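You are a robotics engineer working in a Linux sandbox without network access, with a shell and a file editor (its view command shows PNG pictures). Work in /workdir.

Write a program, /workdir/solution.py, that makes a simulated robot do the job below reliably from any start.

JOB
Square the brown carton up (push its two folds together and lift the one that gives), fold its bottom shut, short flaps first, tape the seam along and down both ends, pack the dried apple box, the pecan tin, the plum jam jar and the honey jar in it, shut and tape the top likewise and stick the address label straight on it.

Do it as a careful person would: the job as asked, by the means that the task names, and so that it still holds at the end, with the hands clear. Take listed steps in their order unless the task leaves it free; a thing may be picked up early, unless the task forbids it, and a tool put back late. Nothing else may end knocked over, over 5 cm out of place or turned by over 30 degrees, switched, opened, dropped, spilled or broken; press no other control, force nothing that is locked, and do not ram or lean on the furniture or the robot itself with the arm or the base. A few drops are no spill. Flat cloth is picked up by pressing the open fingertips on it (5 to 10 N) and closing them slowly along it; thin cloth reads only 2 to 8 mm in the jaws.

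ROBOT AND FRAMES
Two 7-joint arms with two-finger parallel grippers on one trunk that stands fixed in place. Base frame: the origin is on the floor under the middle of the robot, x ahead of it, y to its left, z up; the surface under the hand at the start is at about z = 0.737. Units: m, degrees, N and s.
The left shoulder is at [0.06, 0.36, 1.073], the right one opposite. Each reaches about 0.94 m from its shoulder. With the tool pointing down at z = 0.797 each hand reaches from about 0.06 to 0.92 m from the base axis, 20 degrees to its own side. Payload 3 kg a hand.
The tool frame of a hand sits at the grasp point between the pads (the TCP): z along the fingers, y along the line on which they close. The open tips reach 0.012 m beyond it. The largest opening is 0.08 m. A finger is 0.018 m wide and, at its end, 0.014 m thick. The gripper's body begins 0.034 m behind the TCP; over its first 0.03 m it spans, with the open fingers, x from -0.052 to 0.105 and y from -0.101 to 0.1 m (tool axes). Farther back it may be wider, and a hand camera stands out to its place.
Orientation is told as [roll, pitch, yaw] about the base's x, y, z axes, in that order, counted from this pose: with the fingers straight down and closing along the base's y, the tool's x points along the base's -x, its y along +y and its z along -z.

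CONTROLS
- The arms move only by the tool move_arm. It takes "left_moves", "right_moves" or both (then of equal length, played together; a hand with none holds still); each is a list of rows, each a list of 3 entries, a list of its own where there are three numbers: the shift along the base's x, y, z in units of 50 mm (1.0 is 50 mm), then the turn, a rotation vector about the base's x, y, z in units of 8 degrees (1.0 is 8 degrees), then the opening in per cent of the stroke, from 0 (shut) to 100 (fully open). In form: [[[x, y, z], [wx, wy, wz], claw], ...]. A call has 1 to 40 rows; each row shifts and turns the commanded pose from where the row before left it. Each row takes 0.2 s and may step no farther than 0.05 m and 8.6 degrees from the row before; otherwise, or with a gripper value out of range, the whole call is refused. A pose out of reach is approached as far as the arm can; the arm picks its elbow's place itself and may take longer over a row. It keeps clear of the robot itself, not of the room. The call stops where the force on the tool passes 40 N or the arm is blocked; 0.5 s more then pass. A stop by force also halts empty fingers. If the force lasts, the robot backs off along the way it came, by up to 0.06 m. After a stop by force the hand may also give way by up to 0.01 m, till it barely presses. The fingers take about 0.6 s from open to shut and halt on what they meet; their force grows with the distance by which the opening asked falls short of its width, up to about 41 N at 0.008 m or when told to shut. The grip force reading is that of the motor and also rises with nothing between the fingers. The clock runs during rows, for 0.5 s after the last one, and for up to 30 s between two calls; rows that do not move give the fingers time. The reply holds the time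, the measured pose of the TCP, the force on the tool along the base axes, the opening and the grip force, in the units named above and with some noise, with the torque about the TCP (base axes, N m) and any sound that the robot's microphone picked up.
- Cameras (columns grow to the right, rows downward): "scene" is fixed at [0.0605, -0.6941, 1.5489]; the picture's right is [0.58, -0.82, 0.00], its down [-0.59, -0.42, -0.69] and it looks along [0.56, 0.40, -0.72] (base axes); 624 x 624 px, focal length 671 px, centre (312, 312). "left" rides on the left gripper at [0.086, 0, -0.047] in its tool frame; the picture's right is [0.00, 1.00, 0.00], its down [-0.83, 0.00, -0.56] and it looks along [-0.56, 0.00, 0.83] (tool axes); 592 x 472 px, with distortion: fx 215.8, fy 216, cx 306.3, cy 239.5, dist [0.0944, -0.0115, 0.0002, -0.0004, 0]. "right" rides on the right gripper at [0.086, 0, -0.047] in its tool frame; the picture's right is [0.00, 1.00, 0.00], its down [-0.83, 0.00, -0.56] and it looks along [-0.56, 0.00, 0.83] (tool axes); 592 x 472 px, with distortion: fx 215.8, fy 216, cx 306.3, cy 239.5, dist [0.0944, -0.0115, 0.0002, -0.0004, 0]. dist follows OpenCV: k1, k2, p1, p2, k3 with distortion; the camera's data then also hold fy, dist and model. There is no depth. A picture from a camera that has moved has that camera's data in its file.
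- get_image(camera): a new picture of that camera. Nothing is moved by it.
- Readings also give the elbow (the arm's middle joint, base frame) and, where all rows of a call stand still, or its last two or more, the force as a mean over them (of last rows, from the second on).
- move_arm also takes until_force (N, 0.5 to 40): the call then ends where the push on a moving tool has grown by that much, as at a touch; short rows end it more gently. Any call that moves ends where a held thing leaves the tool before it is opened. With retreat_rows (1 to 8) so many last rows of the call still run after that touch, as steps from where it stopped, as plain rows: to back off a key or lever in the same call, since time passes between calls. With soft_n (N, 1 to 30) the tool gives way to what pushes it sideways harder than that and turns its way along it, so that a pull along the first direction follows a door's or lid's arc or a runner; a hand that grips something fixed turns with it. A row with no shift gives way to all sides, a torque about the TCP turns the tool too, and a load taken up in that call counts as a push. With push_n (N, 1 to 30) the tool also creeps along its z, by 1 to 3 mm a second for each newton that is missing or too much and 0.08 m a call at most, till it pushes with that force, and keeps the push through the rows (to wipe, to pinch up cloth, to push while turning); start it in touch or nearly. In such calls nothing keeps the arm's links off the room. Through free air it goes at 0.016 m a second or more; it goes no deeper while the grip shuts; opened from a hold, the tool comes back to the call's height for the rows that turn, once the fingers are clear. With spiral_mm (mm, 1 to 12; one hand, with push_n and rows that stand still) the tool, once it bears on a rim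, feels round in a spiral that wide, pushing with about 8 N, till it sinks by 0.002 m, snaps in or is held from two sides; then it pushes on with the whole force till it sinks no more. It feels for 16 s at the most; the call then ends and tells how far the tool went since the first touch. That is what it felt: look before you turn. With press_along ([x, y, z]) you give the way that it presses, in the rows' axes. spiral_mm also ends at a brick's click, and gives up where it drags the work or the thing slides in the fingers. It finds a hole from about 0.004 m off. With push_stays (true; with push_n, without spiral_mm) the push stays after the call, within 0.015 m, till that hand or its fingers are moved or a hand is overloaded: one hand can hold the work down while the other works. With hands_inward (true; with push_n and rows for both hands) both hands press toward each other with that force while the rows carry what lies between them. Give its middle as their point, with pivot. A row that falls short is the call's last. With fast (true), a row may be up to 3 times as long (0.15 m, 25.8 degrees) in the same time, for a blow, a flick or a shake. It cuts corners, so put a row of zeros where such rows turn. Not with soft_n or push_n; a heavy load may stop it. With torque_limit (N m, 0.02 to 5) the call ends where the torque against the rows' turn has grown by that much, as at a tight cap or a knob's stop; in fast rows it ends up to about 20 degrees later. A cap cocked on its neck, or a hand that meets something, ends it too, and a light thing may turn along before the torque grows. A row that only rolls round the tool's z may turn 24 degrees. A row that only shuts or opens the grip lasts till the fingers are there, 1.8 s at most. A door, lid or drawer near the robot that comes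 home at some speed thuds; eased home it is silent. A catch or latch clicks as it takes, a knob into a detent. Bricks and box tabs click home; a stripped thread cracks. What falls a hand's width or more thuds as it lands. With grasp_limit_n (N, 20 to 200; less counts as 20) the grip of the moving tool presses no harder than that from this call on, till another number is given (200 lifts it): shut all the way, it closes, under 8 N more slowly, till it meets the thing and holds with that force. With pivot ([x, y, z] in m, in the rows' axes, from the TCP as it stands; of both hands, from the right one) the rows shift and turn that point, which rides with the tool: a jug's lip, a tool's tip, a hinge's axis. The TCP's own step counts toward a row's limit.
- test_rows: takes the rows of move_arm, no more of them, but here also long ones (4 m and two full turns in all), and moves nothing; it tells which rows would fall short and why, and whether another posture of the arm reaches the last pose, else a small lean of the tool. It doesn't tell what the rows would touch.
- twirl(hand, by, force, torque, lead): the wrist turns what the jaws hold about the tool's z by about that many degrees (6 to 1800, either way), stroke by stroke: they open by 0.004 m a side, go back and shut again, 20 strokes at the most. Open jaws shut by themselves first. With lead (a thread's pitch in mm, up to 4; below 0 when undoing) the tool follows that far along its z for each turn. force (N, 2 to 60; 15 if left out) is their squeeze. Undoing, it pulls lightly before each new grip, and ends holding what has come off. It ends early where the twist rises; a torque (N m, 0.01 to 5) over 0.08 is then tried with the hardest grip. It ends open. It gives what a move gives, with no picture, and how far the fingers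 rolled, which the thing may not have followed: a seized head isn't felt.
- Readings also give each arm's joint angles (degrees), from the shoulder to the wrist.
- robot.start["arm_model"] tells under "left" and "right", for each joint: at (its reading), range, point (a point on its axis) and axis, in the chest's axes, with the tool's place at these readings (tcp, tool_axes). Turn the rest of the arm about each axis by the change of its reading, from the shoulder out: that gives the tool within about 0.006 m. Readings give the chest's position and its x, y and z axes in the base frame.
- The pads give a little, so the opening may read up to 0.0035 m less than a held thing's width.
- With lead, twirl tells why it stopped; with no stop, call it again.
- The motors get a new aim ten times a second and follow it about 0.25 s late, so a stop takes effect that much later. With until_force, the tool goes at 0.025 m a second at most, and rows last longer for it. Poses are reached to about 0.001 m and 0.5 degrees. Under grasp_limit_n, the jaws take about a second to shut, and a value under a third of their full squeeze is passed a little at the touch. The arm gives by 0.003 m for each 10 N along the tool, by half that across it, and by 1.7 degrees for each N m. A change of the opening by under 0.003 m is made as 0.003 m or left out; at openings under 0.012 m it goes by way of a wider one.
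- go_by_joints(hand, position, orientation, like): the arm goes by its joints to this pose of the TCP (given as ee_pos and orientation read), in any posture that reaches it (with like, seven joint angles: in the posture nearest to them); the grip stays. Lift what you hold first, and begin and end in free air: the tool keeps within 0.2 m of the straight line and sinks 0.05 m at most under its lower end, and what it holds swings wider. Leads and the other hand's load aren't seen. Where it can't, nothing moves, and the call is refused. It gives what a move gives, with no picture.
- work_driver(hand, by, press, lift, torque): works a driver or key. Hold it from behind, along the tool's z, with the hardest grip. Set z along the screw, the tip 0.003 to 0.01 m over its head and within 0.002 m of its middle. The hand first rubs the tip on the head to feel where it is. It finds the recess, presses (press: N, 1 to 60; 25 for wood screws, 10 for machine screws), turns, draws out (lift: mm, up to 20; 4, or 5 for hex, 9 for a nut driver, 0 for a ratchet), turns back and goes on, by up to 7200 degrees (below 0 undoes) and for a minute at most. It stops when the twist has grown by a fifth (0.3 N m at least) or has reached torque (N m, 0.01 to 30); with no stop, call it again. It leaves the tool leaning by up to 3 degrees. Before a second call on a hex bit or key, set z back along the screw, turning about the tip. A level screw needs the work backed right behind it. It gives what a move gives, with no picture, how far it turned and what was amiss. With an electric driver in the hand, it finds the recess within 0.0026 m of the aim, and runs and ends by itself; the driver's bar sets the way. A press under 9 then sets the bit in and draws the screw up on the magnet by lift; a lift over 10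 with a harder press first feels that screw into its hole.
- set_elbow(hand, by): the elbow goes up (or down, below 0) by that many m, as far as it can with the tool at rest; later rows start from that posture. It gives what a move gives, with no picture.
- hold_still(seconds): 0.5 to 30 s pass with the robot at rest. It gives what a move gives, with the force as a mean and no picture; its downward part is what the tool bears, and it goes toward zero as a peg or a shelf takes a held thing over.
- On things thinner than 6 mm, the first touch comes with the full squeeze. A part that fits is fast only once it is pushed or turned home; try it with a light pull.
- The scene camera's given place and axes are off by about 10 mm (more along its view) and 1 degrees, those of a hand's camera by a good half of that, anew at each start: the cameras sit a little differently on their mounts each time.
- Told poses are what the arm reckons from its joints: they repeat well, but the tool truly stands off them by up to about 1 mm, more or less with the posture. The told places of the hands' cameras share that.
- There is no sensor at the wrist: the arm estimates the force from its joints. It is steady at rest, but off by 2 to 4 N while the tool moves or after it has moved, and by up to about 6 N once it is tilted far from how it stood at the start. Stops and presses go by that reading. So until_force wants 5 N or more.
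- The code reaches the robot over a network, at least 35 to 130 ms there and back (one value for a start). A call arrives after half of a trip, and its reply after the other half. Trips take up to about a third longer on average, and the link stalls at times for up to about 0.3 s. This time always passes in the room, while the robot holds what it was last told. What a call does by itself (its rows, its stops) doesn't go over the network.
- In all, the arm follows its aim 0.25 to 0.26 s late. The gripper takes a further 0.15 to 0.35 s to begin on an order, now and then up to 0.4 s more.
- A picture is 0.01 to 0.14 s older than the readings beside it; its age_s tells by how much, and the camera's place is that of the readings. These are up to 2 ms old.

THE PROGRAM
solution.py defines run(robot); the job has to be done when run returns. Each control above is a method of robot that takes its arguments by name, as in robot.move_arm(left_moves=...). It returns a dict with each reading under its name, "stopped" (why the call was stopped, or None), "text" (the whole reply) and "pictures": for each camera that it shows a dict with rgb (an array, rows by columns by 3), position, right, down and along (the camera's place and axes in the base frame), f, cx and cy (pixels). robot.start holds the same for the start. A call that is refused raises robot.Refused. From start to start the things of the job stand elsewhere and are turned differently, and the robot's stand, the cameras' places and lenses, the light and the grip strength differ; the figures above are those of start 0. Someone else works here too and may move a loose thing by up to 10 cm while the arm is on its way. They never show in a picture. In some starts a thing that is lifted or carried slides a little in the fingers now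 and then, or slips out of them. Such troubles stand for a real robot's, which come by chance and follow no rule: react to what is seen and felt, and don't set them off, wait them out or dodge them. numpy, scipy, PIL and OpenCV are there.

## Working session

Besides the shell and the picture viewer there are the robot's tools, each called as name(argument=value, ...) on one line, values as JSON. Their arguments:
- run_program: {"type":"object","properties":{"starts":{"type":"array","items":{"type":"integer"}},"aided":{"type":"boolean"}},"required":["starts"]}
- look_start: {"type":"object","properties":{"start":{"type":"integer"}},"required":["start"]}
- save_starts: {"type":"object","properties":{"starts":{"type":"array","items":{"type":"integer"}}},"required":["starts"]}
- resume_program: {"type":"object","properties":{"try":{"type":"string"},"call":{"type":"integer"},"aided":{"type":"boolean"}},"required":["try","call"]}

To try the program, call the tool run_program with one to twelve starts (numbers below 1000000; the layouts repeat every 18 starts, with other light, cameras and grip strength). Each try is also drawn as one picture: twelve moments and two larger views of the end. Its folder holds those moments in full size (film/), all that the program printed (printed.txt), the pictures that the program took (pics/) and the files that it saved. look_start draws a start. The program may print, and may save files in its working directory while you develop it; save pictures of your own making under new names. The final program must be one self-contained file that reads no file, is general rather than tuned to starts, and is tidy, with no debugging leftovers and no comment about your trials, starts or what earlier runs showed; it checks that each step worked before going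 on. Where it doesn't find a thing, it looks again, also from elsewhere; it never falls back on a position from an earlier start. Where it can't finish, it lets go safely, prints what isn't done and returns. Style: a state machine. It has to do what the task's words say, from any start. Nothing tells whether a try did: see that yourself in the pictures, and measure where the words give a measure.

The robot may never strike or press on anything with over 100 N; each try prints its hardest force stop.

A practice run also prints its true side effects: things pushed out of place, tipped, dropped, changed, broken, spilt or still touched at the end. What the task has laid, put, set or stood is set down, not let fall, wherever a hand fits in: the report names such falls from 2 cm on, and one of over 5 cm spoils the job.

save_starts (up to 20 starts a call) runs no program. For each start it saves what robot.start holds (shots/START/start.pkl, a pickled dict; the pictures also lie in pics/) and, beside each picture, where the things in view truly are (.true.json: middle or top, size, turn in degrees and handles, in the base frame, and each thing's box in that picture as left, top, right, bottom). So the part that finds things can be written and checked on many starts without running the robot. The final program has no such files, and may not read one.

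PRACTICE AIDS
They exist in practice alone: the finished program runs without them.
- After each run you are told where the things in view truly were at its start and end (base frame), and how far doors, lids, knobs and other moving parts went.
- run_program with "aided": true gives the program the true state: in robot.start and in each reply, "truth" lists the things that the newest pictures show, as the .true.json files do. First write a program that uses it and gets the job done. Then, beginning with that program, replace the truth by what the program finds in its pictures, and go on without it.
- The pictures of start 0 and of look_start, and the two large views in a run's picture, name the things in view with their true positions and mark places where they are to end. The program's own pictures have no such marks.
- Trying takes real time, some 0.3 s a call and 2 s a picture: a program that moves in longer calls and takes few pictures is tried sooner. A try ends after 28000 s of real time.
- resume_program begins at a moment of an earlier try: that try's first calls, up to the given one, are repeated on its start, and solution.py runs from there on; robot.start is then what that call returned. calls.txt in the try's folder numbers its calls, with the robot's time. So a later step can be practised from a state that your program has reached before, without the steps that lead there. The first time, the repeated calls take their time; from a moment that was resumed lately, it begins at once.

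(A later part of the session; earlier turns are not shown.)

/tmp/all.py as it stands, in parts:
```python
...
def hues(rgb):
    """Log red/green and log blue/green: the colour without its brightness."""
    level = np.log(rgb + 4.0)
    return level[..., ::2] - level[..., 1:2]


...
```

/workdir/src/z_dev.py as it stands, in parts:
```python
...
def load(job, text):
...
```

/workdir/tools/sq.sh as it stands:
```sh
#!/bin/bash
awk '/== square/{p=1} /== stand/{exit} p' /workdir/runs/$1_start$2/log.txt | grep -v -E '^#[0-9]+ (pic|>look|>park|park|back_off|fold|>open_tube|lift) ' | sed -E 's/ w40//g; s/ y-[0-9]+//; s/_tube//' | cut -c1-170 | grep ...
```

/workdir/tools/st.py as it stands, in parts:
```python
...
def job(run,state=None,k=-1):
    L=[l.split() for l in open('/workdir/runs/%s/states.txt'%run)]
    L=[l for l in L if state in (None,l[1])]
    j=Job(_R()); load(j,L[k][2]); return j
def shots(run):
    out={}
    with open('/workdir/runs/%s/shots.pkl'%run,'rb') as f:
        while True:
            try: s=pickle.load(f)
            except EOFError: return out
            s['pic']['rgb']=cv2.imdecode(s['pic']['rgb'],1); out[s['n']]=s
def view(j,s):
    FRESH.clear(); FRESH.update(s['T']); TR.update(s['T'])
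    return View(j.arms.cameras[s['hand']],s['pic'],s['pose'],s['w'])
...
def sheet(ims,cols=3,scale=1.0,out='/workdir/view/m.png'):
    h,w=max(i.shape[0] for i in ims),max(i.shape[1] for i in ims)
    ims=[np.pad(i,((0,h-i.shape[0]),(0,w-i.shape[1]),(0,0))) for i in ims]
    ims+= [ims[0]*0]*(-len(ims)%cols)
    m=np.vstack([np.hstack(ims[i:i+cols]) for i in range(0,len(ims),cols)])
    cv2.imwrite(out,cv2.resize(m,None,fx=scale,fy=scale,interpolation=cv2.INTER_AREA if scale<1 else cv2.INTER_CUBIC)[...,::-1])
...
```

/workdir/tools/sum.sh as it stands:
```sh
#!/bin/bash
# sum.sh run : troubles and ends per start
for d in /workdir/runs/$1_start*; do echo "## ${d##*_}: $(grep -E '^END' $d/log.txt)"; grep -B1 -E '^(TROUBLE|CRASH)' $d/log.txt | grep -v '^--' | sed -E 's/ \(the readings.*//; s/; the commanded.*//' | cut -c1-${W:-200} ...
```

```bash
cd /workdir && W=230 tools/sum.sh 063
```

```text
## start19: END tape_bottom t498 real571
    joints -10,-25,14,143,14,61,-11
TROUBLE tape_bottom stopped in row 10 (left hand): the force on the tool passed its limit at 51 N
    joints -6,-26,12,145,14,59,-7
TROUBLE tape_bottom stopped in row 10 (right hand): the force on the tool passed its limit at 46 N
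    joints -5,-25,9,144,13,60,-9
TROUBLE tape_bottom stopped in row 10 (left hand): the force on the tool passed its limit at 53 N
## start20: END tape_bottom t543 real559
#127 bend_tube R 583,-301,883 F-1,0,2 w40 lw43 c568,-133,746 y-85 t0 
TROUBLE square the right hand found nothing to press on
   see tape gun 0.744,-0.455,0.734 trust 0.65 shape0 err 1,-2 -0.3
TROUBLE tape_bottom the fingers do not get round the tape gun
   see tape gun 0.744,-0.456,0.708 trust 0.67 shape0 err 1,-2 -0.3
TROUBLE tape_bottom the fingers do not get round the tape gun
## start22: END tape_bottom t533 real604
#56 >put L 580,178,895 F-3,-2,-0 w46 e295 lw2 c693,-65,747 y-73 t0 !! heard: thud stopped in row 6 (left hand): the held thing left the tool
TROUBLE lay_out stopped in row 6 (left hand): the held thing left the tool
    joints 7,-18,8,136,10,59,2
TROUBLE tape_bottom stopped in row 10 (right hand): the force on the tool passed its limit at 54 N
    joints 20,-18,-4,136,6,60,5
TROUBLE tape_bottom stopped in row 10 (right hand): the force on the tool passed its limit at 54 N
## start23: END press_label t1164 real1455
   held gun [-1.7 -5.8 -5. ] 0.57 true [ 0.8 -0.9 -0.9]
TROUBLE tape_bottom the tape gun has slid in the fingers
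## start24: END square t278 real285
#100 bend_tube R 511,-407,878 F-2,-2,2 w39 M0.1,-0.4,0.1 lw45 c463,-245,735 y-73 t0 
TROUBLE square the right hand found nothing to press on
    joints 1,51,43,139,-3,-33,-48 22,1,-8,148,-54,45,-48
TROUBLE square the right hand did not get where it was sent
#161 bend_tube R 507,-387,850 F-2,-1,2 w39 lw33 c454,-210,735 y-73 t0 
TROUBLE square the right hand found nothing to press on
## start27: END splay t732 real817
    joints -16,99,70,109,-33,-11,110 8,45,-38,113,72,112,16
TROUBLE flip the left hand did not get where it was sent
   see pecan tin 0.541,-0.820,22.190 trust 0.82 shape0 err -1,0 0.2
TROUBLE flip there is no room to move the pecan tin
#359 splay L 545,-208,941 F-0,1,5 w32 e26 lw88 c526,-384,875 y4 t90 !! stopped in row 3 (left hand): the force on the tool passed its limit at 45 N
TROUBLE splay stopped in row 3 (left hand): the force on the tool passed its limit at 45 N
## start32: END tape_bottom t566 real647
#119 bend_tube R 496,-533,887 F-0,1,1 w40 lw43 c488,-365,750 y-87 t0 
TROUBLE square the right hand found nothing to press on
    joints 75,55,-20,48,10,65,26
TROUBLE tape_bottom the left hand did not get where it was sent
#285 lift L 482,-310,1020 F-2,-0,-1 w80 e11 lw87 c480,-468,885 y0 t90 
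TROUBLE tape_bottom the tape gun has caught on the carton
## start35: END tape_bottom t453 real493
#109 open_tube L 433,-128,764 F-3,2,-0 w40 | R 438,-430,926 F-1,-2,7 w40 e4 lw76 c433,-264,747 y-90 t0 !! stopped in row 3 (right hand): the force on the tool passed its limit at 40 N
TROUBLE square stopped in row 3 (right hand): the force on the tool passed its limit at 40 N
#126 open_tube L 434,-132,763 F-3,4,2 w40 M-0.3,-0.3,0.3 | R 438,-432,927 F0,-4,4 w40 e4 lw76 c433,-267,747 y-89 t0 !! stopped in row 3 (right hand): the force on the tool passed its limit at 43 N
TROUBLE square stopped in row 3 (right hand): the force on the tool passed its limit at 43 N
    joints 29,33,43,75,-36,70,64
TROUBLE tape_bottom the left hand did not get where it was sent
```

```bash
cd /workdir && for s in 20 23; do echo "#### $s"; tools/sq.sh 063 $s | head -48; done
```

```text
#### 20
== square @79 t155 real141
   see carton 0.570,-0.148,-85.420 [2.] trust 0.90 err -0,1 yaw -0.4 | lw2
#91 open L 559,-4,763 F-0,22,-1 | R 587,-347,905 F2,-13,20 lw62 c570,-137,751 t2 
#92 open L 559,-5,762 F-1,18,-0 | R 584,-322,917 F-0,-13,26 lw72 c570,-138,751 t2 
#93 open L 559,-4,764 F-2,17,-0 M-1.2,-0.3,0.1 | R 583,-303,923 F-0,-17,29 lw80 c570,-138,752 t3 
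#94 bend R 583,-302,923 F-0,-15,22 lw80 c570,-139,752 t3 
#95 bend L 557,-9,811 F-2,-2,2 e9 lw78 c569,-138,746 t0 
#96 bend L 558,-4,812 F-2,9,0 w39 | R 581,-276,927 F-0,-9,22 lw86 c569,-138,746 t0 
#97 bend L 557,5,810 F-2,8,1 w39 M-0.5,-0.3,0.2 e4 | R 578,-246,926 F-1,-6,18 e4 lw98 c570,-142,746 t0 
#98 bend R 578,-246,925 F-2,-6,18 e4 lw98 c570,-142,746 t0 
#99 bend R 578,-246,924 F-2,-6,19 e4 lw98 c570,-142,746 t0 
#100 bend L 552,56,805 F-0,-3,1 e9 | R 573,-198,905 F-1,-2,2 e10 lw114 c568,-134,746 t0 
#103 bend R 570,-164,887 F-1,-2,1 e11 lw123 c566,-120,746 t0 
#104 bend L 370,500,1100 F-1,-2,3 | R 570,-164,887 F-1,-2,1 lw123 c566,-119,746 t0 
#105 bend R 581,-304,916 F-1,0,4 e11 lw69 c566,-118,746 t0 
== square @106 t206 real204
   see carton 0.569,-0.148,-84.635 [66.6] trust 0.84 err 0,2 yaw 0.4 | lw67
TROUBLE square the right hand found nothing to press on
== square @133 t248 real244
   see carton 0.573,-0.195,-84.782 [42.6] trust 0.85 err -0,0 yaw 0.2 | lw43
#142 open L 556,-5,763 F1,6,-1 | R 587,-347,906 F2,-6,10 lw62 c568,-139,748 t1 
#143 open L 556,-4,763 F-0,6,-1 | R 585,-323,916 F-0,-7,12 lw71 c568,-139,749 t1 
#144 open L 556,-3,763 F-1,11,1 M-0.8,-0.2,0.1 | R 583,-302,923 F-1,-10,13 lw79 c568,-139,750 t2 
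#145 bend R 583,-302,923 F-5,-12,23 e4 lw79 c568,-139,750 t2 
#146 bend L 556,-4,810 F-1,-2,1 e4 lw80 c568,-139,746 t0 
#147 bend L 556,-4,811 F-1,2,1 w39 | R 580,-277,919 F-1,-4,4 e4  c569,-142,746 t0 
#148 bend R 580,-276,918 F-3,-5,14  c569,-142,746 t0 
#149 bend R 580,-276,918 F-6,-5,19 M0.5,0.1,0.1 e4  c569,-142,746 t0 
#150 bend L 555,7,810 F-2,4,-1 M-0.7,-0.2,0.4 | R 578,-248,917 F-3,-5,16 lw99 c569,-142,746 t0 
#151 bend R 578,-247,917 F-4,-6,20 M0.5,0.1,-0.0 e3 lw99 c569,-142,746 t0 
#152 bend L 549,59,805 F0,-2,1 e5 | R 573,-198,901 F1,1,9 e5 lw117 c569,-143,746 t0 
#155 bend R 570,-167,880 F-0,-3,2 e5 lw127 c568,-131,746 t0 
#156 bend R 570,-166,878 F-0,-0,3 e4 lw128 c568,-131,746 t0 
#157 bend R 570,-165,875 F-0,-0,4 M0.5,0.1,0.0 e5 lw129 c568,-133,746 t0 
#158 bend R 571,-166,871 F-1,0,5 e5 lw131 c569,-136,746 t0 
#159 bend R 570,-167,869 F-2,-0,4 e5 lw132 c568,-138,746 t0 
#160 bend R 570,-166,866 F-2,-0,3 M0.4,-0.1,0.3 e5 lw134 c568,-140,746 t0 
#161 bend R 570,-166,864 F-2,0,5 M0.4,-0.1,0.2 e4 lw135 c568,-141,746 t0 
#162 bend R 570,-166,864 F-2,0,9 M0.6,-0.1,0.1 lw135 c568,-141,746 t0 
#163 bend R 571,-166,863 F-2,-1,12 M0.6,-0.1,0.2 lw135 c568,-141,746 t0 
#164 bend L 370,500,1100 F-0,-1,1 | R 571,-166,863 F-2,-1,12 M0.6,-0.1,0.2 lw135 c569,-141,746 t0 
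#165 bend R 583,-307,920 F-1,1,3 e5  c568,-140,746 t0 
== square @166 t305 real324
   see carton 0.568,-0.134,-84.886 [93.7] trust 0.85 err 0,0 yaw 0.1 | lw94
#### 23
== square @77 t154 real143
   see carton 0.547,-0.174,-89.308 [2.3] trust 0.76 err -2,1 yaw -0.3 | lw2
#89 open L 545,-32,767 F-0,17,-2 | R 550,-374,909 F0,-12,16 lw62 c548,-164,754 t2 
#90 open L 545,-31,765 F2,12,-2 | R 550,-349,920 F1,-10,19 lw71 c548,-164,754 t2 
#91 open L 545,-29,767 F2,11,-3 M-0.7,0.1,0.3 | R 549,-330,926 F2,-14,22 lw79 c548,-164,755 t3 
#92 bend L 543,-31,813 F1,0,-3 e6 lw77 c547,-164,750 t0 
#93 bend L 544,-30,815 F1,6,-2 e3 | R 549,-303,930 F1,-7,22 lw85 c547,-164,750 t0 
#94 bend L 544,-19,814 F0,5,-4 | R 548,-272,930 F1,-3,18 e4 lw96 c548,-164,750 t0 
#95 bend R 547,-273,926 F-0,-4,11 M-0.1,-0.5,-0.1 e4 lw97 c548,-166,750 t0 
#96 bend R 548,-274,921 F1,-5,11 e4 lw98 c548,-166,750 t0 
#97 bend R 548,-273,920 F-0,-5,18 lw99 c548,-166,750 t0 
#98 bend R 548,-273,920 F-0,-4,19 lw99 c548,-167,750 t0 
#99 bend L 543,34,808 F1,-1,-2 e5 | R 547,-224,905 F2,0,8 e6 lw116 c548,-167,750 t0 
#102 bend R 546,-192,884 F1,-2,2 e7 lw126 c547,-155,750 t0 
#103 bend L 370,500,1100 F0,1,-0 | R 546,-192,884 F1,-2,2 lw126 c547,-155,750 t0 
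#104 bend R 547,-333,921 F0,1,1 e8  c547,-152,750 t0 
== square @105 t204 real210
   see carton 0.546,-0.177,-89.495 [71.7] trust 0.59 err -1,1 yaw -0.5 | lw72
#110 >square R 548,-340,949 F1,0,1  c547,-152,750 t0 
#111 square R 548,-332,922 F2,-1,-0  c547,-152,750 t0 
#112 bend R 548,-333,919 F2,-1,3  c547,-152,750 t0 
#113 bend R 548,-333,918 F2,-4,10 e4  c547,-152,750 t0 
#114 bend R 548,-333,918 F-2,-5,16 e6  c547,-152,750 t0 
#115 bend R 547,-264,920 F-0,-1,2 lw96 c547,-150,750 t0 
#116 bend R 547,-264,916 F-0,-1,4 lw97 c547,-149,750 t0 
#117 bend R 547,-263,915 F0,0,10 e3 lw98 c547,-149,750 t0 
#118 bend R 548,-262,914 F-1,1,16 M0.5,-0.2,0.1 e7 lw99 c547,-149,750 t0 
#119 bend R 548,-261,913 F-1,2,18 M0.6,-0.1,0.1 e8 lw99 c547,-150,750 t0 
#120 bend R 548,-261,912 F-2,2,20 M0.7,-0.1,0.2 e9 lw99 c547,-150,750 t0 
#121 bend R 547,-213,897 F1,2,6 e5 lw117 c547,-151,750 t0 
#122 bend R 546,-183,875 F1,-3,2 lw131 c546,-155,750 t0 
#123 bend R 546,-182,872 F1,-1,3 lw132 c546,-155,750 t0 
#124 bend R 546,-183,868 F1,-1,2 lw134 c546,-158,750 t0 
#125 bend R 546,-182,867 F1,-2,6 lw135 c546,-158,750 t0 
#126 bend R 546,-183,867 F-0,-4,11 e4 lw135 c546,-158,750 t0 
#127 bend L 370,500,1100 F0,1,-1 w80 | R 546,-183,867 F-0,-4,11 lw135 c547,-158,750 t0 
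#128 bend R 547,-323,928 F0,-2,1  c546,-158,750 t0 
== square @129 t244 real256
   see carton 0.546,-0.151,-89.747 [93.9] trust 0.56 err -0,1 yaw 0.3 | lw93
```

```bash
cd /workdir && f(){ sed -n "/^#$2 /,/^#$3 /p" runs/063_start$1/log.txt | grep -v ' pic ' | sed -E 's/ w40//g; s/_tube//' | cut -c1-190; }; echo 20; f 20 110 121; echo 24; f 24 80 94; echo 32; f 32 92 112
```

```text
20
#110 >open L 554,21,819 F0,-1,0 | R 585,-321,973 F-1,-1,1 lw67 c566,-118,746 y-85 t0 
#111 open L 553,21,760 F-1,-1,1 | R 585,-322,914 F-1,0,1 lw59 c566,-118,746 y-85 t0 
#112 open L 553,21,762 F-0,-0,1 | R 584,-302,912 F-1,-3,3 lw59 c566,-116,746 y-85 t0 
#113 open L 553,11,762 F0,-0,-1 | R 584,-312,913 F-1,-1,2 lw56 c567,-122,746 y-85 t0 
#114 open L 556,1,762 F-1,0,-0 | R 586,-324,913 F-2,1,1 lw55 c568,-133,746 y-85 t0 
#115 open L 555,-5,763 F-1,-0,0 w39 | R 586,-331,912 F-0,1,1 lw55 c568,-138,746 y-84 t0 
#116 open L 555,-5,762 F-1,-2,-1 | R 586,-323,915 F-1,-1,0 lw55 c568,-139,746 y-84 t0 
#117 open L 555,-4,764 F-2,-1,0 | R 583,-302,923 F-0,-1,0 lw55 c568,-139,746 y-84 t0 
#118 bend R 583,-302,919 F0,-0,2 lw55 c568,-139,746 y-84 t0 
#119 bend R 583,-301,915 F-1,-0,2 lw55 c568,-139,746 y-84 t0 
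#120 bend R 583,-302,911 F-0,-1,2 lw55 c568,-139,746 y-84 t0 
#121 bend R 583,-302,907 F-0,0,1 lw55 c568,-138,746 y-84 t0 
24
#80 >look L 383,-129,1126 F-0,2,3 w80 | R 382,-366,1127 F-1,-1,0 w79 lw69 c461,-236,735 y-74 t0 
   see carton 0.469,-0.263,-73.569 [69.6] trust 0.66 err -0,1 yaw 0.4 | lw69
#83 >open L 421,-103,809 F1,-1,3 | R 518,-426,966 F-1,-1,1 w39 lw69 c461,-236,735 y-74 t0 
#84 open L 422,-104,750 F-0,-2,2 | R 517,-427,907 F-2,-1,1 w39 lw58 c461,-236,735 y-74 t0 
#85 open L 423,-104,751 F-1,-1,2 | R 512,-406,906 F-2,-1,1 w39 lw58 c461,-236,735 y-74 t0 
#86 open L 424,-110,751 F-1,-2,2 | R 514,-415,905 F-1,-1,2 w39 M0.3,-0.3,-0.1 lw56 c461,-237,735 y-73 t0 
#87 open L 427,-117,752 F-1,-1,2 | R 516,-422,905 F-1,-1,2 w39 lw56 c463,-244,735 y-74 t0 
#88 open L 428,-121,752 F-0,-1,5 | R 518,-426,905 F-1,-1,2 w39 M0.3,-0.4,0.0 lw56 c464,-249,735 y-73 t0 
#89 open L 427,-120,752 F-2,-1,0 | R 518,-426,905 F-2,-1,1 w39 M0.2,-0.4,0.1 lw56 c464,-250,735 y-73 t0 
#90 open L 427,-120,752 F0,-0,1 | R 511,-407,912 F-2,-0,1 w39 lw56 c464,-250,735 y-73 t0 
#91 bend R 511,-407,908 F-1,-1,2 w39 lw56 c464,-250,735 y-73 t0 
#92 bend R 511,-407,904 F-1,-2,2 w39 M0.3,-0.4,0.1 lw56 c464,-250,735 y-73 t0 
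#93 bend R 511,-407,900 F-1,-2,1 w39 M0.3,-0.4,-0.0 lw56 c464,-250,735 y-73 t0 
#94 bend R 511,-407,896 F-1,-2,3 lw55 c464,-247,735 y-73 t0 
32
#92 bend L 478,-172,810 F-1,-1,-1 e5 | R 492,-431,911 F0,0,2 e7 lw112  
#93 >park L 370,500,1098 F2,-1,-1 lw112  
#94 park L 370,500,1100 F1,-2,1 lw112  
#95 bend R 491,-397,894 F-1,1,3 e6 lw124  
#96 bend L 370,500,1100 F0,-1,1 | R 490,-397,894 F-0,1,3 lw124  
#97 bend R 497,-538,924 F-0,2,-0 e7 lw70  
#98 lift R 497,-538,973 F0,-0,0 lw70  
== square @98 t197 real197
#99 >look L 408,-250,1142 F0,-1,-0 w80 | R 407,-486,1142 F0,0,0 w80 lw70  
   see carton 0.488,-0.384,-87.017 [69.6] trust 0.60 err 0,0 yaw -0.0 | lw70
#102 >open L 479,-218,824 F0,0,1 | R 497,-554,981 F0,-0,1 lw70 c486,-355,750 y-87 t0 
#103 open L 479,-218,764 F0,-0,1 | R 496,-553,921 F0,0,1 lw58 c486,-355,750 y-87 t0 
#104 open L 479,-217,765 F1,-0,0 | R 495,-533,920 F-1,0,0 lw58 c486,-355,750 y-87 t0 
#105 open L 479,-226,766 F0,1,0 | R 496,-541,921 F1,1,0 lw57 c487,-357,750 y-87 t0 
#106 open L 479,-232,766 F1,0,0 | R 497,-550,920 F0,1,0 lw57 c487,-365,750 y-87 t0 
#107 open L 480,-237,768 F-0,-0,0 | R 496,-555,920 F1,-0,0 lw57 c488,-369,750 y-87 t0 
#108 open L 481,-236,767 F-1,-1,0 | R 497,-554,920 F-0,0,1 lw57 c488,-369,750 y-87 t0 
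#109 open L 480,-235,767 F-0,-0,0 | R 496,-533,927 F-1,0,2 lw57 c488,-369,750 y-87 t0 
#110 bend R 496,-533,923 F-1,-0,1 lw57 c488,-369,750 y-87 t0 
#111 bend R 496,-533,919 F-1,0,1 lw57 c488,-369,750 y-87 t0 
#112 bend R 495,-533,915 F0,1,2 lw57 c488,-369,750 y-87 t0 
```

```bash
cd /workdir && f(){ sed -n "/^#$2 /,/^#$3 /p" runs/063_start$1/log.txt | grep -v ' pic ' | sed -E 's/ w40//g; s/_tube//' | cut -c1-170; }; echo 35; f 35 102 109; f 35 120 126; f 35 138 152; for s in 19 22 27; do echo $s; grep -E '^#[0-9]+ open_tube.* lw(6|7|8)' runs/063_start$s/log.txt | head -3 | cut -c1-150; grep -A4 '^== square' runs/063_start$s/log.txt | grep 'see carton' | cut -c1-60; done
```

```text
35
#102 >open L 432,-92,820 F-2,2,2 | R 437,-456,965 F0,-1,-0 lw60 c433,-232,747 y-90 t0 
#103 open L 433,-93,761 F-2,2,1 | R 436,-455,906 F2,-3,-0 lw58 c433,-232,747 y-90 t0 
#104 open L 434,-90,763 F-3,6,1 M-0.5,-0.2,0.0 | R 437,-438,908 F2,-11,12 M0.1,0.2,-0.4 e5 lw59 c433,-228,747 y-90 t0 
#105 open L 434,-102,761 F-2,20,1 M-0.7,-0.0,-0.0 e5 | R 438,-450,904 F3,-13,12 lw57 c433,-234,747 y-90 t0 
#106 open L 433,-120,762 F-3,20,1 | R 437,-464,906 F2,-12,18 lw59 c433,-252,748 y-90 t0 
#107 open L 433,-129,764 F-5,21,-1 | R 437,-474,906 F1,-15,23 M0.2,0.4,-0.2 lw59 c433,-262,749 y-90 t1 
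#108 open L 433,-128,764 F-5,22,1 | R 437,-448,919 F1,-14,31 e3 lw70 c433,-262,750 y-90 t2 
#109 open L 433,-128,764 F-3,2,-0 | R 438,-430,926 F-1,-2,7 e4 lw76 c433,-264,747 y-90 t0 !! stopped in row 3 (right hand): the force on the tool passed its limit at 40 N
#120 open L 433,-124,760 F-1,1,-0 | R 437,-488,905 F0,-2,-1 lw57 c433,-264,747 y-90 t0 
#121 open L 433,-123,762 F-1,9,1 M-0.5,-0.1,-0.1 | R 437,-470,908 F-0,-12,9 e5 lw59 c433,-259,747 y-89 t0 
#122 open L 433,-127,763 F-2,11,1 M-0.5,-0.0,-0.0 | R 437,-472,907 F-2,-16,17 lw58 c433,-259,747 y-89 t0 
#123 open L 434,-129,767 F-2,15,10 e4 | R 438,-474,905 F-2,-15,20 M0.0,0.5,-0.2 lw57 c433,-259,747 y-89 t0 
#124 open L 436,-128,765 F-2,26,17 e5 | R 438,-476,904 F1,-14,17 M0.0,0.6,-0.3 lw56 c433,-259,747 y-89 t0 
#125 open L 433,-130,761 F-2,30,12 | R 437,-451,920 F1,-14,27 e3 lw68 c433,-264,747 y-89 t0 
#126 open L 434,-132,763 F-3,4,2 M-0.3,-0.3,0.3 | R 438,-432,927 F0,-4,4 e4 lw76 c433,-267,747 y-89 t0 !! stopped in row 3 (right hand): the force on the tool passed its 
#138 open L 433,-126,762 F-2,6,3 | R 440,-473,908 F1,-11,10 e4 lw61 c433,-266,747 y-89 t0 
#139 open L 433,-129,762 F-3,9,2 | R 440,-475,906 F-1,-15,17 M0.3,0.2,-0.3 lw60 c433,-266,747 y-89 t0 
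#140 open L 432,-134,767 F-2,10,6 e3 | R 440,-477,905 F-0,-13,17 lw59 c433,-265,747 y-89 t0 
#141 open L 434,-132,763 F-2,16,8 e4 | R 440,-478,904 F3,-12,14 lw59 c433,-265,747 y-89 t0 
#142 open L 432,-135,763 F-2,20,8 | R 438,-454,917 F2,-12,18 lw69 c432,-269,747 y-89 t0 
#143 open L 432,-134,762 F-4,19,5 M-0.5,-0.1,0.1 | R 438,-434,924 F-0,-11,20 lw77 c432,-270,747 y-89 t0 
#144 bend R 438,-434,924 F-2,-12,23 lw77 c432,-270,747 y-89 t0 
#145 bend L 430,-138,810 F-4,2,1 e7 lw77 c432,-270,747 y-89 t0 
#146 bend L 431,-135,811 F-4,10,1 M-0.3,-0.4,0.3 e4 | R 438,-410,928 F-1,-8,22 lw85 c432,-269,747 y-89 t0 
#147 bend L 431,-125,809 F-5,9,1 M0.3,-0.4,0.5 e4 | R 438,-378,928 F-2,-6,22 M0.4,-0.2,-0.0 e3 lw96 c432,-270,748 y-89 t0 
#148 bend L 429,-73,804 F-5,0,2 M0.2,-0.3,0.4 e7 | R 435,-332,909 F1,-3,-0 e6 lw112 c431,-263,747 y-88 t0 
#149 >park L 370,500,1101 F-0,3,2 lw111 c431,-261,747 y-88 t0 
#150 park L 370,499,1099 F-1,1,0 lw110 c431,-258,747 y-88 t0 
#151 bend R 434,-299,891 F0,-3,-0 e6 lw123 c431,-256,747 y-88 t0 
#152 bend R 434,-299,886 F1,-2,-0 e6 lw124 c431,-256,747 y-88 t0 
19
#86 open_tube L 580,-209,756 F-2,17,-0 w40 | R 632,-547,899 F3,-12,18 w40 lw62 c599,-341,744 y-81 t2 
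#87 open_tube L 580,-208,756 F1,12,-0 w40 | R 628,-524,910 F3,-9,19 w40 lw72 c599,-341,744 y-81 t2 
#88 open_tube L 579,-208,756 F-1,15,1 w40 M-0.8,-0.1,0.1 | R 625,-504,916 F4,-13,20 w40 lw79 c599,-341,745 y-81 t3 
   see carton 0.601,-0.351,-81.328 [2.1] trust 0.79 err 0,1 
   see carton 0.601,-0.349,-80.547 [77.1] trust 0.69 err 0,2
   see carton 0.597,-0.331,-80.384 [93.8] trust 0.72 err 1,1
22
#111 open_tube L 594,-25,763 F-4,18,-1 w40 | R 664,-361,906 F2,-10,15 w40 lw61 c621,-154,751 y-78 t2 
#112 open_tube L 594,-26,764 F-5,16,1 w40 | R 660,-337,918 F-1,-9,20 w40 lw72 c622,-156,752 y-78 t3 
#113 open_tube L 594,-25,763 F-3,13,0 w40 M-0.6,-0.2,0.1 | R 656,-318,924 F1,-13,23 w40 lw79 c622,-156,752 y-78 t3 
   see carton 0.623,-0.166,-78.192 [2.3] trust 0.73 err -2,0
   see carton 0.623,-0.167,-77.337 [70.5] trust 0.64 err 0,1
   see carton 0.616,-0.142,-77.229 [93.4] trust 0.62 err -1,
27
#123 open_tube L 538,-160,757 F0,13,-1 w40 | R 573,-502,899 F0,-10,12 w40 lw62 c551,-292,745 y-84 t2 
#124 open_tube L 539,-160,757 F-1,11,-2 w40 | R 570,-477,911 F-2,-8,16 w40 lw71 c552,-292,746 y-84 t2 
#125 open_tube L 538,-158,758 F-0,12,-1 w40 M-0.7,-0.2,0.0 | R 568,-458,917 F-4,-12,18 w40 lw79 c551,-293,747 y-84 t3 
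   see carton 0.553,-0.303,-84.230 [2.2] trust 0.90 err -1,1
   see carton 0.553,-0.303,-84.085 [76.2] trust 0.79 err -1,
   see carton 0.550,-0.285,-84.161 [93.6] trust 0.78 err -1,
```

```bash
cd /workdir && f(){ sed -n "/^#$2 /,/^#$3 /p" runs/063_start$1/log.txt | sed -E 's/ w40//g; s/_tube//' | cut -c1-${W:-200}; }; grep -n -B12 -m1 '^TROUBLE' runs/063_start19/log.txt | cut -c1-330; echo; grep -B7 -m1 '^TROUBLE tape' runs/063_start32/log.txt | cut -c1-330;echo;  grep -B7 -m1 '^TROUBLE tape' runs/063_start35/log.txt | cut -c1-330; echo; grep -B14 -m1 '^TROUBLE tape' runs/063_start20/log.txt | cut -c1-200
```

```text
298-#228 >park L 369,501,1101 F-0,-1,-0 w80 lw88 c607,-368,874 y-4 t90 
299-#229 >put R 658,-716,796 F-0,1,-4 w22  c607,-368,874 y-4 t90 
300-#230 put R 656,-716,770 F0,2,-3 w22 M-0.3,0.5,0.0  c607,-368,874 y-4 t90 
301-#231 release R 656,-716,770 F-0,2,-1 w48  c607,-368,874 y-4 t90 
302-#232 put R 657,-715,838 F0,0,0 w48  c607,-368,874 y-4 t90 
303-== tape_bottom @232 t459 real538
304-#233 >look L 531,-162,1136 F-0,1,1 w80 | R 532,-397,1136 F0,1,-0 w80 lw88 c607,-368,874 y-4 t90 
305-#234 pic left
306-#235 pic right
307-   see carton 0.616,-0.280,-4.861 [86.6 84.5] trust 0.82 err 0,2 yaw -0.9 | lw88
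308-#236 >look R 470,-302,1079 F-0,2,0 w80 e43 lw88 c607,-368,874 y-4 t90 !! right hand out of reach, approached as far as the arm can: row 10 (row 10: the arm would meet the other arm; short by 0.015 m and 5.0 degrees) stopped in row 10 (left hand): the force on the tool passed its limit at 51 N (the read
309-    joints -10,-25,14,143,14,61,-11
310:TROUBLE tape_bottom stopped in row 10 (left hand): the force on the tool passed its limit at 51 N (the readings are from after the stop) (hand on the other arm); the commanded pose is now the measured one

#228 hold L 431,-382,951 F-0,-0,21 w79 M0.4,-0.0,-0.1 e15 lw87 c480,-468,885 y0 t90 
#229 hold L 431,-382,951 F-1,0,23 w79 M0.5,-0.0,-0.1 e17 lw87 c480,-468,885 y0 t90 
#230 lay_tape R 718,-384,1086 F-1,-0,-2 w22 e15 lw87 c480,-466,885 y0 t90 !! the right upper arm leant on something, up to 39 N stopped in row 9 (left hand): the force on the tool passed its limit at 74 N (the readings are from after the stop) (hand on the other arm); the commanded pose is now the measured
#231 withdraw_gun R 718,-383,1089 F-2,-1,-3 w22 bbf87 fbf87 lw87 c480,-467,885 y0 t90 !! the right upper arm leant on something, up to 13 N
#232 withdraw_gun R 702,-382,1194 F-0,-0,-3 w22 M0.5,-0.1,-0.0 bbf86 fbf86 lw87 c480,-468,885 y0 t90 !! the right upper arm leant on something, up to 5 N
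#233 lift L 432,-382,1022 F-0,1,0 w80 e13 bbf53 fbf53 lw87 c480,-468,885 y0 t90 !! left hand out of reach, approached as far as the arm can: row 2 (row 2: the arm would meet the other arm; short by 0.009 m and 0.0 degrees)
    joints 75,55,-20,48,10,65,26
TROUBLE tape_bottom the left hand did not get where it was sent

    joints 27,34,43,82,-39,63,67
#228 >approach L 466,-258,1076 F-5,2,-1 w80 e82 bbf53 fbf53 lw87 c532,-362,882 y35 t90 !! left hand out of reach, approached as far as the arm can: row 2 (row 2: the arm would meet the other arm; short by 0.033 m and 5.0 degrees)
    joints 27,34,42,82,-39,63,67
#229 withdraw_gun R 672,-155,1225 F1,-1,0 w22 M-0.6,-0.5,-0.1 bbf53 fbf53 lw87 c532,-362,882 y35 t90 
#230 withdraw_gun R 677,-162,1220 F1,-1,-0 w22 M-0.3,-0.4,0.2 bbf53 fbf53 lw87 c532,-362,882 y35 t90 
#231 lift L 466,-258,1135 F-4,1,1 w80 e22 bbf53 fbf53 lw87 c532,-362,882 y35 t90 !! left hand out of reach, approached as far as the arm can: row 3 (row 3: the arm would meet the other arm; short by 0.022 m and 0.0 degrees)
    joints 29,33,43,75,-36,70,64
TROUBLE tape_bottom the left hand did not get where it was sent

#243 pic right
   see tape gun 0.744,-0.454,0.701 trust 0.46 shape0 err 1,-0 -0.3
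#244 >look R 660,-256,1074 F-1,-1,-0 w80 bbf53 fbf53 lw87 c575,-256,881 y10 t90 
#245 pic right
   see tape gun 0.743,-0.456,0.625 trust 0.66 shape0 err 0,-2 -0.4
#246 >take R 656,-484,855 F-1,0,1 w80 bbf53 fbf53 lw87 c575,-256,881 y10 t90 
#247 pic right
   see tape gun 0.742,-0.455,0.492 trust 0.50 shape0 err -1,-1 -0.5
#248 >look R 560,-511,1075 F-1,-2,0 w80 bbf53 fbf53 lw87 c575,-256,881 y10 t90 
#249 pic right
   see tape gun 0.744,-0.454,0.864 trust 0.48 shape0 err 2,-0 -0.1
#250 >look R 661,-256,1075 F-0,-1,0 w80 bbf53 fbf53 lw87 c575,-256,881 y10 t90 
#251 pic right
   see tape gun 0.744,-0.455,0.734 trust 0.65 shape0 err 1,-2 -0.3
TROUBLE tape_bottom the fingers do not get round the tape gun
```

```bash
cd /workdir && grep -c leant runs/063_start*/log.txt; cat tools/plansim.py; cat tools/ed.py; cat tools/sh.py; python3 tools/sh.py 063_start20 3 0.6 243 245 247
```

```text
runs/063_start19/log.txt:0
runs/063_start20/log.txt:0
runs/063_start22/log.txt:0
runs/063_start23/log.txt:0
runs/063_start24/log.txt:0
runs/063_start27/log.txt:0
runs/063_start32/log.txt:8
runs/063_start35/log.txt:0
"""kinematic test of the goods planner on the 18 layouts with nudges"""
import sys
exec(open('/workdir/tools/lib.py').read())
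from multiprocessing import Pool
class R: start=pickle.load(open('/workdir/shots/0/start.pkl','rb')); Refused=KeyError
class S(Job):
    def park(s,*a): pass
    def look(s,*a,**k): return []
    def see_carton(s,*a,**k): return [0,0,0,0]
    def locate(s,n,*a,**k): return s.room.things[n]
    def take(s,n,h,choose,**k):
        g=choose(s.room.things[n]); s.held[h]=n,s.room.things.pop(n),g; return g
    def put(s,h,p):
        n,f,g=s.held.pop(h); s.room.things[n]=Found(f.shape,p+s.rng.normal(0,1,3)*(.0015,.0015,1),s.room.table,1); s.ops.append(h[0].upper()+n[:2])
    def slide(s,h,f,g,goal,*a): s.ops.append('slide'+('' if f is s.carton else '-box'))
    def pack_box(s,*a): s.held.pop('right')
    pack_jar=pack_box
def one(a):
    i,k=a; j=S(R()); j.room,flat=world(i); j.note_carton(lying_carton(2),flat); j.ops=[]; j.rng=rng=np.random.default_rng(i*100+k)
    for _ in range(200 if k else 0):
        n=GOODS[rng.integers(4)]; f=j.room.things[n]; g=Found(f.shape,f.pose+heading(rng.uniform(0,360))*rng.uniform(.04,.1)+Z*rng.uniform(-20,20),j.room.table,1)
        if j.room.clearance(solid_points(g.blocks),j.room.others(n))>.005 and distance(g.origin,j.room.top)<-.05 and norm(g.origin[:2])<.9: j.room.things[n]=g; break
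    t=time.time()
    try:
        while True:
            j.visits['lay_out']+=1
            if j.lay_out()!='lay_out': break
        j.ops.append('| spot %s %.0f %.0f |'%(np.round(j.spot,2).tolist(),1000*j.room.margins(j.closing,j.spot[None])[0][0],1000*j.room.margins(j.squaring,j.carton.pose[None])[0][0])); j.note_carton(upright(-52,-5,0,0),j.spot); j.reserved=np.zeros((0,3))
        for _ in range(12):
            if j.pack()!='pack': break
        r='ok'
    except Trouble as e: r='FAIL '+str(e)
    return i,k,r,'%.0fs'%(time.time()-t),' '.join(j.ops)
if __name__=='__main__':
    res=Pool(os.cpu_count()).map(one,[(i,k) for k in range(int(sys.argv[1])) for i in range(18)])
    for r in res:
        if r[1]==0 and len(sys.argv)>2 or r[2]!='ok': print(*r)
    print(sum(r[2]=='ok' for r in res),'of',len(res))
"""usage: from ed import *; rep(file, old, new); fn(file, name, newtext) replaces a def/class block"""
import re,glob
def _p(f): return glob.glob('/workdir/src/%s_*.py'%f)[0] if len(f)==1 else f
def rep(f,a,b,n=1):
    p=_p(f); s=open(p).read()
    assert s.count(a)>=1, 'missing in %s: %s'%(f,a[:70])
    assert n==0 or s.count(a)==n, '%d times: %s'%(s.count(a),a[:70])
    open(p,'w').write(s.replace(a,b))
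def fn(f,name,new):
    p=_p(f); L=open(p).read().split('\n')
    idx=[i for i,l in enumerate(L) if re.match(r'( {4})?(def|class) %s\b'%name,l)]
    assert len(idx)==1,(name,idx)
    i=idx[0]; ind=len(L[i])-len(L[i].lstrip()); j=i+1
    while j<len(L) and (not L[j].strip() or len(L[j])-len(L[j].lstrip())>ind): j+=1
    if new.strip():
        while not L[j-1].strip(): j-=1
        L[i:j]=new.strip('\n').split('\n')
    else: L[i:j]=[]
    open(p,'w').write('\n'.join(L))
"""sh.py RUN cols scale n n n ... : sheet of raw shots"""
import sys,pickle,cv2,numpy as np
out={}
with open('/workdir/runs/%s/shots.pkl'%sys.argv[1],'rb') as f:
    while True:
        try: s=pickle.load(f); out[s['n']]=s
        except EOFError: break
cols,scale=int(sys.argv[2]),float(sys.argv[3]); ns=[int(a) if int(a)>0 else list(out)[int(a)] for a in sys.argv[4:]] or list(out)
ims=[cv2.putText(cv2.imdecode(out[n]['pic']['rgb'],1),str(n),(5,25),0,.8,(255,255,0),2) for n in ns]; ims+=[ims[0]*0]*(-len(ims)%cols)
m=np.vstack([np.hstack(ims[i:i+cols]) for i in range(0,len(ims),cols)])
cv2.imwrite('/workdir/view/m.png',cv2.resize(m,None,fx=scale,fy=scale,interpolation=cv2.INTER_AREA)[...,::-1])
```

View /workdir/view/m.png

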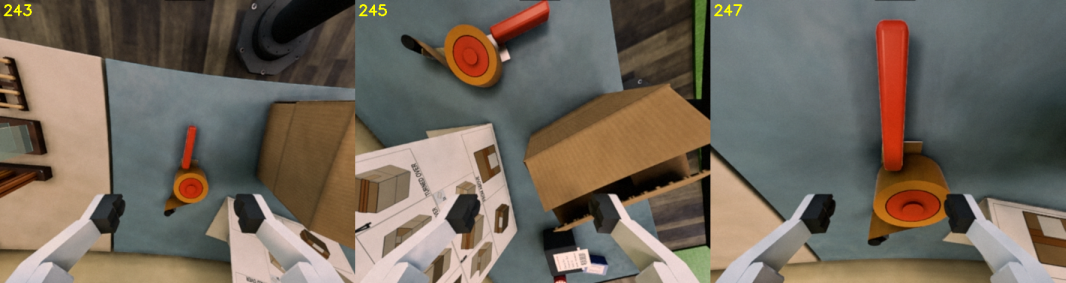

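```bash
cd /tmp && cat > t.py <<'E'
exec(open('/workdir/tools/st.py').read())
r='063_start20'; j=job(r); S=shots(r)
for h,c in j.arms.cameras.items(): print(h,c.gain*100,c.table_hue*100)
PAL=dict(table=(90,130,150),card=(170,130,70),orange=(255,140,0),red=(255,0,0),green=(0,200,0),blue=(0,0,255),pink=(255,120,200),cream=(255,255,120),white=(255,255,255))
def classes(v):
    im=np.zeros((*v.valid.shape,3),np.uint8)
    for n,c in PAL.items(): im[v.colours[n]]=c
    return im
ims=[]
for n in (243,245,247):
    v=view(j,S[n]); ims.append(classes(v))
    H=hues(cv2.blur(v.rgb,(5,5)))
    print([ (H[y,x]*100).round().tolist()+[v.rgb[y,x].mean().round()] for x,y in ((230,200),(380,200),(230,280),(316,250),(316,100))])
sheet(ims,3,.6)
E
python3 t.py
```

```text
left [ 98.  100.  102.2] [-29.2   2. ]
right [ 86.7 100.  102.5] [-24.2   3.9]
[[-21.0, 4.0, np.float32(114.0)], [-26.0, 4.0, np.float32(99.0)], [-26.0, 3.0, np.float32(98.0)], [121.0, -98.0, np.float32(72.0)], [4.0, -14.0, np.float32(33.0)]]
[[-24.0, 1.0, np.float32(97.0)], [15.0, -48.0, np.float32(72.0)], [8.0, -22.0, np.float32(84.0)], [18.0, -48.0, np.float32(90.0)], [-18.0, 3.0, np.float32(114.0)]]
[[-22.0, 3.0, np.float32(105.0)], [-23.0, 2.0, np.float32(91.0)], [-26.0, 2.0, np.float32(91.0)], [123.0, -118.0, np.float32(65.0)], [107.0, -55.0, np.float32(80.0)]]
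```

View /workdir/view/m.png

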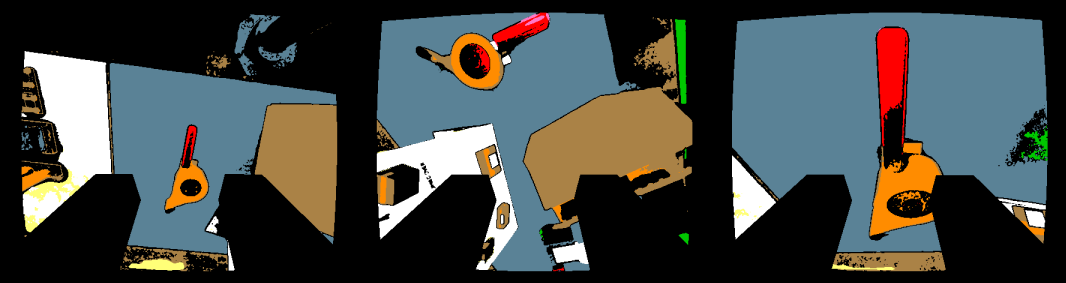

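```bash
cd /workdir && ls shots | tr '\n' ' '; ls shots/0 shots/0/pics; python3 -c "
import json;d=json.load(open('shots/0/pics/000_right.true.json'));print(str(d)[:900])"; cat tools/lib.py | head -40
```

```text
0 1 10 11 12 13 14 15 16 17 2 3 4 5 6 7 8 9 shots/0:
pics
start.pkl

shots/0/pics:
000_left.json
000_left.png
000_left.true.json
000_right.json
000_right.png
000_right.true.json
000_scene.json
000_scene.png
000_scene.true.json
{'time_s': 0.0, 'things': [{'name': 'brown carton', 'centre': [0.626, -0.223, 0.739], 'size': [0.24, 0.101, 0.004], 'yaw': -100.0, 'tilt': 0, 'foot_top_z': [0.737, 0.741]}, {'name': 'dried apple box', 'centre': [0.572, 0.027, 0.754], 'size': [0.105, 0.052, 0.034], 'yaw': -103.0, 'tilt': 0, 'foot_top_z': [0.737, 0.771], 'box': [521, 123, 616, 192]}, {'name': 'brown carton inside', 'top': [0.582, -0.215, 0.826], 'size': [0.228, 0.158], 'yaw': -100.0}, {'name': 'pecan tin', 'centre': [0.679, 0.162, 0.752], 'size': [0.09, 0.054, 0.03], 'yaw': -87.0, 'tilt': 0, 'foot_top_z': [0.737, 0.767], 'box': [591, 209, 613, 248]}, {'name': 'plum jam jar', 'centre': [0.661, 0.063, 0.766], 'size': [0.051, 0.051, 0.057], 'yaw': 106.0, 'tilt': 0, 'foot_top_z': [0.737, 0.794], 'box': [537, 199, 613, 246]}, {'name': 'honey jar', 'centre': [0.492, 0.071, 0.766], 'size': [0.051, 0.051, 0.057], 'yaw': 81.0, 'til
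import pickle,glob,time,os
for _f in sorted(glob.glob('/workdir/src/[a-y]_*.py')): exec(compile(open(_f).read(),_f,'exec'))
np.set_printoptions(precision=2,suppress=True,linewidth=200)
def survey(i):
    d=pickle.load(open(f'/workdir/data/s{i}.pkl','rb')); cams={h:Camera() for h in HANDS}
    for s in d['shots']: s['view']=View(cams[s['hand']],s['pic'],(s['pos'],s['R']),s['w'])
    d['cams']=cams; return d
PAL=dict(table=(90,150,170),card=(170,130,70),orange=(255,120,0),yellow=(255,255,0),red=(255,0,0),green=(0,200,0),blue=(0,0,255),white=(255,255,255))
def classes(v):
    im=np.full(v.rgb.shape,110,np.uint8); im[v.colours['dark']]=40; im[~v.valid]=0
    for k,c in PAL.items():
        if k in v.colours: im[v.colours[k]]=c
    return im
def overlay(v,solids,im=None,col=(255,0,255)):
    im=np.clip(v.rgb,0,255).astype(np.uint8) if im is None else im
    for s in solids:
        for p in outline(v,s,3.0)[1]: im[int(round(p[1])),int(round(p[0]))]=col
    return im
def sheet(ims,cols,scale=1,path='/workdir/view/m.png'):
    ims=[cv2.resize(i,None,fx=scale,fy=scale,interpolation=cv2.INTER_AREA if scale<1 else cv2.INTER_NEAREST) for i in ims]
    ims+=[np.zeros_like(ims[0])]*(-len(ims)%cols)
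    cv2.imwrite(path,np.vstack([np.hstack(ims[k:k+cols]) for k in range(0,len(ims),cols)])[:,:,::-1])
def calibrated(i):
    d=survey(i); x=pickle.load(open('/workdir/data/cal.pkl','rb'))[i]; d['cams']['left'].mount,d['cams']['right'].mount=x[4:10],x[10:]; d['flat']=x[:3]; return d
def world(i):
    w=pickle.load(open('/workdir/data/worlds.pkl','rb'))[i]; r=Room(w['z'],w['table'])
    r.things={n:Found(SHAPES[n][0],p,w['z'],1) for n,p in w['things'].items()}; return r,w['flat']
```

save_starts(starts=[1000,1001,1002,1003,1004,1005,1006,1007,1008,1009,1010,1011,1012,1013,1014,1015,1016,1017,1018,1019])

```text
shots/1000: start.pkl, pics/000_scene.true.json, pics/000_right.true.json, pics/000_left.true.json
shots/1001: start.pkl, pics/000_scene.true.json, pics/000_right.true.json, pics/000_left.true.json
shots/1002: start.pkl, pics/000_scene.true.json, pics/000_right.true.json, pics/000_left.true.json
shots/1003: start.pkl, pics/000_scene.true.json, pics/000_right.true.json, pics/000_left.true.json
shots/1004: start.pkl, pics/000_scene.true.json, pics/000_right.true.json, pics/000_left.true.json
shots/1005: start.pkl, pics/000_scene.true.json, pics/000_right.true.json, pics/000_left.true.json
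shots/1006: start.pkl, pics/000_scene.true.json, pics/000_right.true.json, pics/000_left.true.json
shots/1007: start.pkl, pics/000_scene.true.json, pics/000_right.true.json, pics/000_left.true.json
shots/1008: start.pkl, pics/000_scene.true.json, pics/000_right.true.json, pics/000_left.true.json
shots/1009: start.pkl, pics/000_scene.true.json, pics/000_right.true.json, pics/000_left.true.json
shots/1010: start.pkl, pics/000_scene.true.json, pics/000_right.true.json, pics/000_left.true.json
shots/1011: start.pkl, pics/000_scene.true.json, pics/000_right.true.json, pics/000_left.true.json
shots/1012: start.pkl, pics/000_scene.true.json, pics/000_right.true.json, pics/000_left.true.json
shots/1013: start.pkl, pics/000_scene.true.json, pics/000_right.true.json, pics/000_left.true.json
shots/1014: start.pkl, pics/000_scene.true.json, pics/000_right.true.json, pics/000_left.true.json
shots/1015: start.pkl, pics/000_scene.true.json, pics/000_right.true.json, pics/000_left.true.json
shots/1016: start.pkl, pics/000_scene.true.json, pics/000_right.true.json, pics/000_left.true.json
shots/1017: start.pkl, pics/000_scene.true.json, pics/000_right.true.json, pics/000_left.true.json
shots/1018: start.pkl, pics/000_scene.true.json, pics/000_right.true.json, pics/000_left.true.json
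shots/1019: start.pkl, pics/000_scene.true.json, pics/000_right.true.json, pics/000_left.true.json
```

save_starts(starts=[1020,1021,1022,1023,1024,1025,1026,1027,1028,1029,1030,1031,1032,1033,1034,1035,1036,1037,1038,1039])

```text
shots/1020: start.pkl, pics/000_scene.true.json, pics/000_right.true.json, pics/000_left.true.json
shots/1021: start.pkl, pics/000_scene.true.json, pics/000_right.true.json, pics/000_left.true.json
shots/1022: start.pkl, pics/000_scene.true.json, pics/000_right.true.json, pics/000_left.true.json
shots/1023: start.pkl, pics/000_scene.true.json, pics/000_right.true.json, pics/000_left.true.json
shots/1024: start.pkl, pics/000_scene.true.json, pics/000_right.true.json, pics/000_left.true.json
shots/1025: start.pkl, pics/000_scene.true.json, pics/000_right.true.json, pics/000_left.true.json
shots/1026: start.pkl, pics/000_scene.true.json, pics/000_right.true.json, pics/000_left.true.json
shots/1027: start.pkl, pics/000_scene.true.json, pics/000_right.true.json, pics/000_left.true.json
shots/1028: start.pkl, pics/000_scene.true.json, pics/000_right.true.json, pics/000_left.true.json
shots/1029: start.pkl, pics/000_scene.true.json, pics/000_right.true.json, pics/000_left.true.json
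shots/1030: start.pkl, pics/000_scene.true.json, pics/000_right.true.json, pics/000_left.true.json
shots/1031: start.pkl, pics/000_scene.true.json, pics/000_right.true.json, pics/000_left.true.json
shots/1032: start.pkl, pics/000_scene.true.json, pics/000_right.true.json, pics/000_left.true.json
shots/1033: start.pkl, pics/000_scene.true.json, pics/000_right.true.json, pics/000_left.true.json
shots/1034: start.pkl, pics/000_scene.true.json, pics/000_right.true.json, pics/000_left.true.json
shots/1035: start.pkl, pics/000_scene.true.json, pics/000_right.true.json, pics/000_left.true.json
shots/1036: start.pkl, pics/000_scene.true.json, pics/000_right.true.json, pics/000_left.true.json
shots/1037: start.pkl, pics/000_scene.true.json, pics/000_right.true.json, pics/000_left.true.json
shots/1038: start.pkl, pics/000_scene.true.json, pics/000_right.true.json, pics/000_left.true.json
shots/1039: start.pkl, pics/000_scene.true.json, pics/000_right.true.json, pics/000_left.true.json
```

save_starts(starts=[1040,1041,1042,1043,1044,1045,1046,1047,1048,1049,1050,1051,1052,1053,1054,1055,1056,1057,1058,1059])

```text
shots/1040: start.pkl, pics/000_scene.true.json, pics/000_right.true.json, pics/000_left.true.json
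shots/1041: start.pkl, pics/000_scene.true.json, pics/000_right.true.json, pics/000_left.true.json
shots/1042: start.pkl, pics/000_scene.true.json, pics/000_right.true.json, pics/000_left.true.json
shots/1043: start.pkl, pics/000_scene.true.json, pics/000_right.true.json, pics/000_left.true.json
shots/1044: start.pkl, pics/000_scene.true.json, pics/000_right.true.json, pics/000_left.true.json
shots/1045: start.pkl, pics/000_scene.true.json, pics/000_right.true.json, pics/000_left.true.json
shots/1046: start.pkl, pics/000_scene.true.json, pics/000_right.true.json, pics/000_left.true.json
shots/1047: start.pkl, pics/000_scene.true.json, pics/000_right.true.json, pics/000_left.true.json
shots/1048: start.pkl, pics/000_scene.true.json, pics/000_right.true.json, pics/000_left.true.json
shots/1049: start.pkl, pics/000_scene.true.json, pics/000_right.true.json, pics/000_left.true.json
shots/1050: start.pkl, pics/000_scene.true.json, pics/000_right.true.json, pics/000_left.true.json
shots/1051: start.pkl, pics/000_scene.true.json, pics/000_right.true.json, pics/000_left.true.json
shots/1052: start.pkl, pics/000_scene.true.json, pics/000_right.true.json, pics/000_left.true.json
shots/1053: start.pkl, pics/000_scene.true.json, pics/000_right.true.json, pics/000_left.true.json
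shots/1054: start.pkl, pics/000_scene.true.json, pics/000_right.true.json, pics/000_left.true.json
shots/1055: start.pkl, pics/000_scene.true.json, pics/000_right.true.json, pics/000_left.true.json
shots/1056: start.pkl, pics/000_scene.true.json, pics/000_right.true.json, pics/000_left.true.json
shots/1057: start.pkl, pics/000_scene.true.json, pics/000_right.true.json, pics/000_left.true.json
shots/1058: start.pkl, pics/000_scene.true.json, pics/000_right.true.json, pics/000_left.true.json
shots/1059: start.pkl, pics/000_scene.true.json, pics/000_right.true.json, pics/000_left.true.json
```

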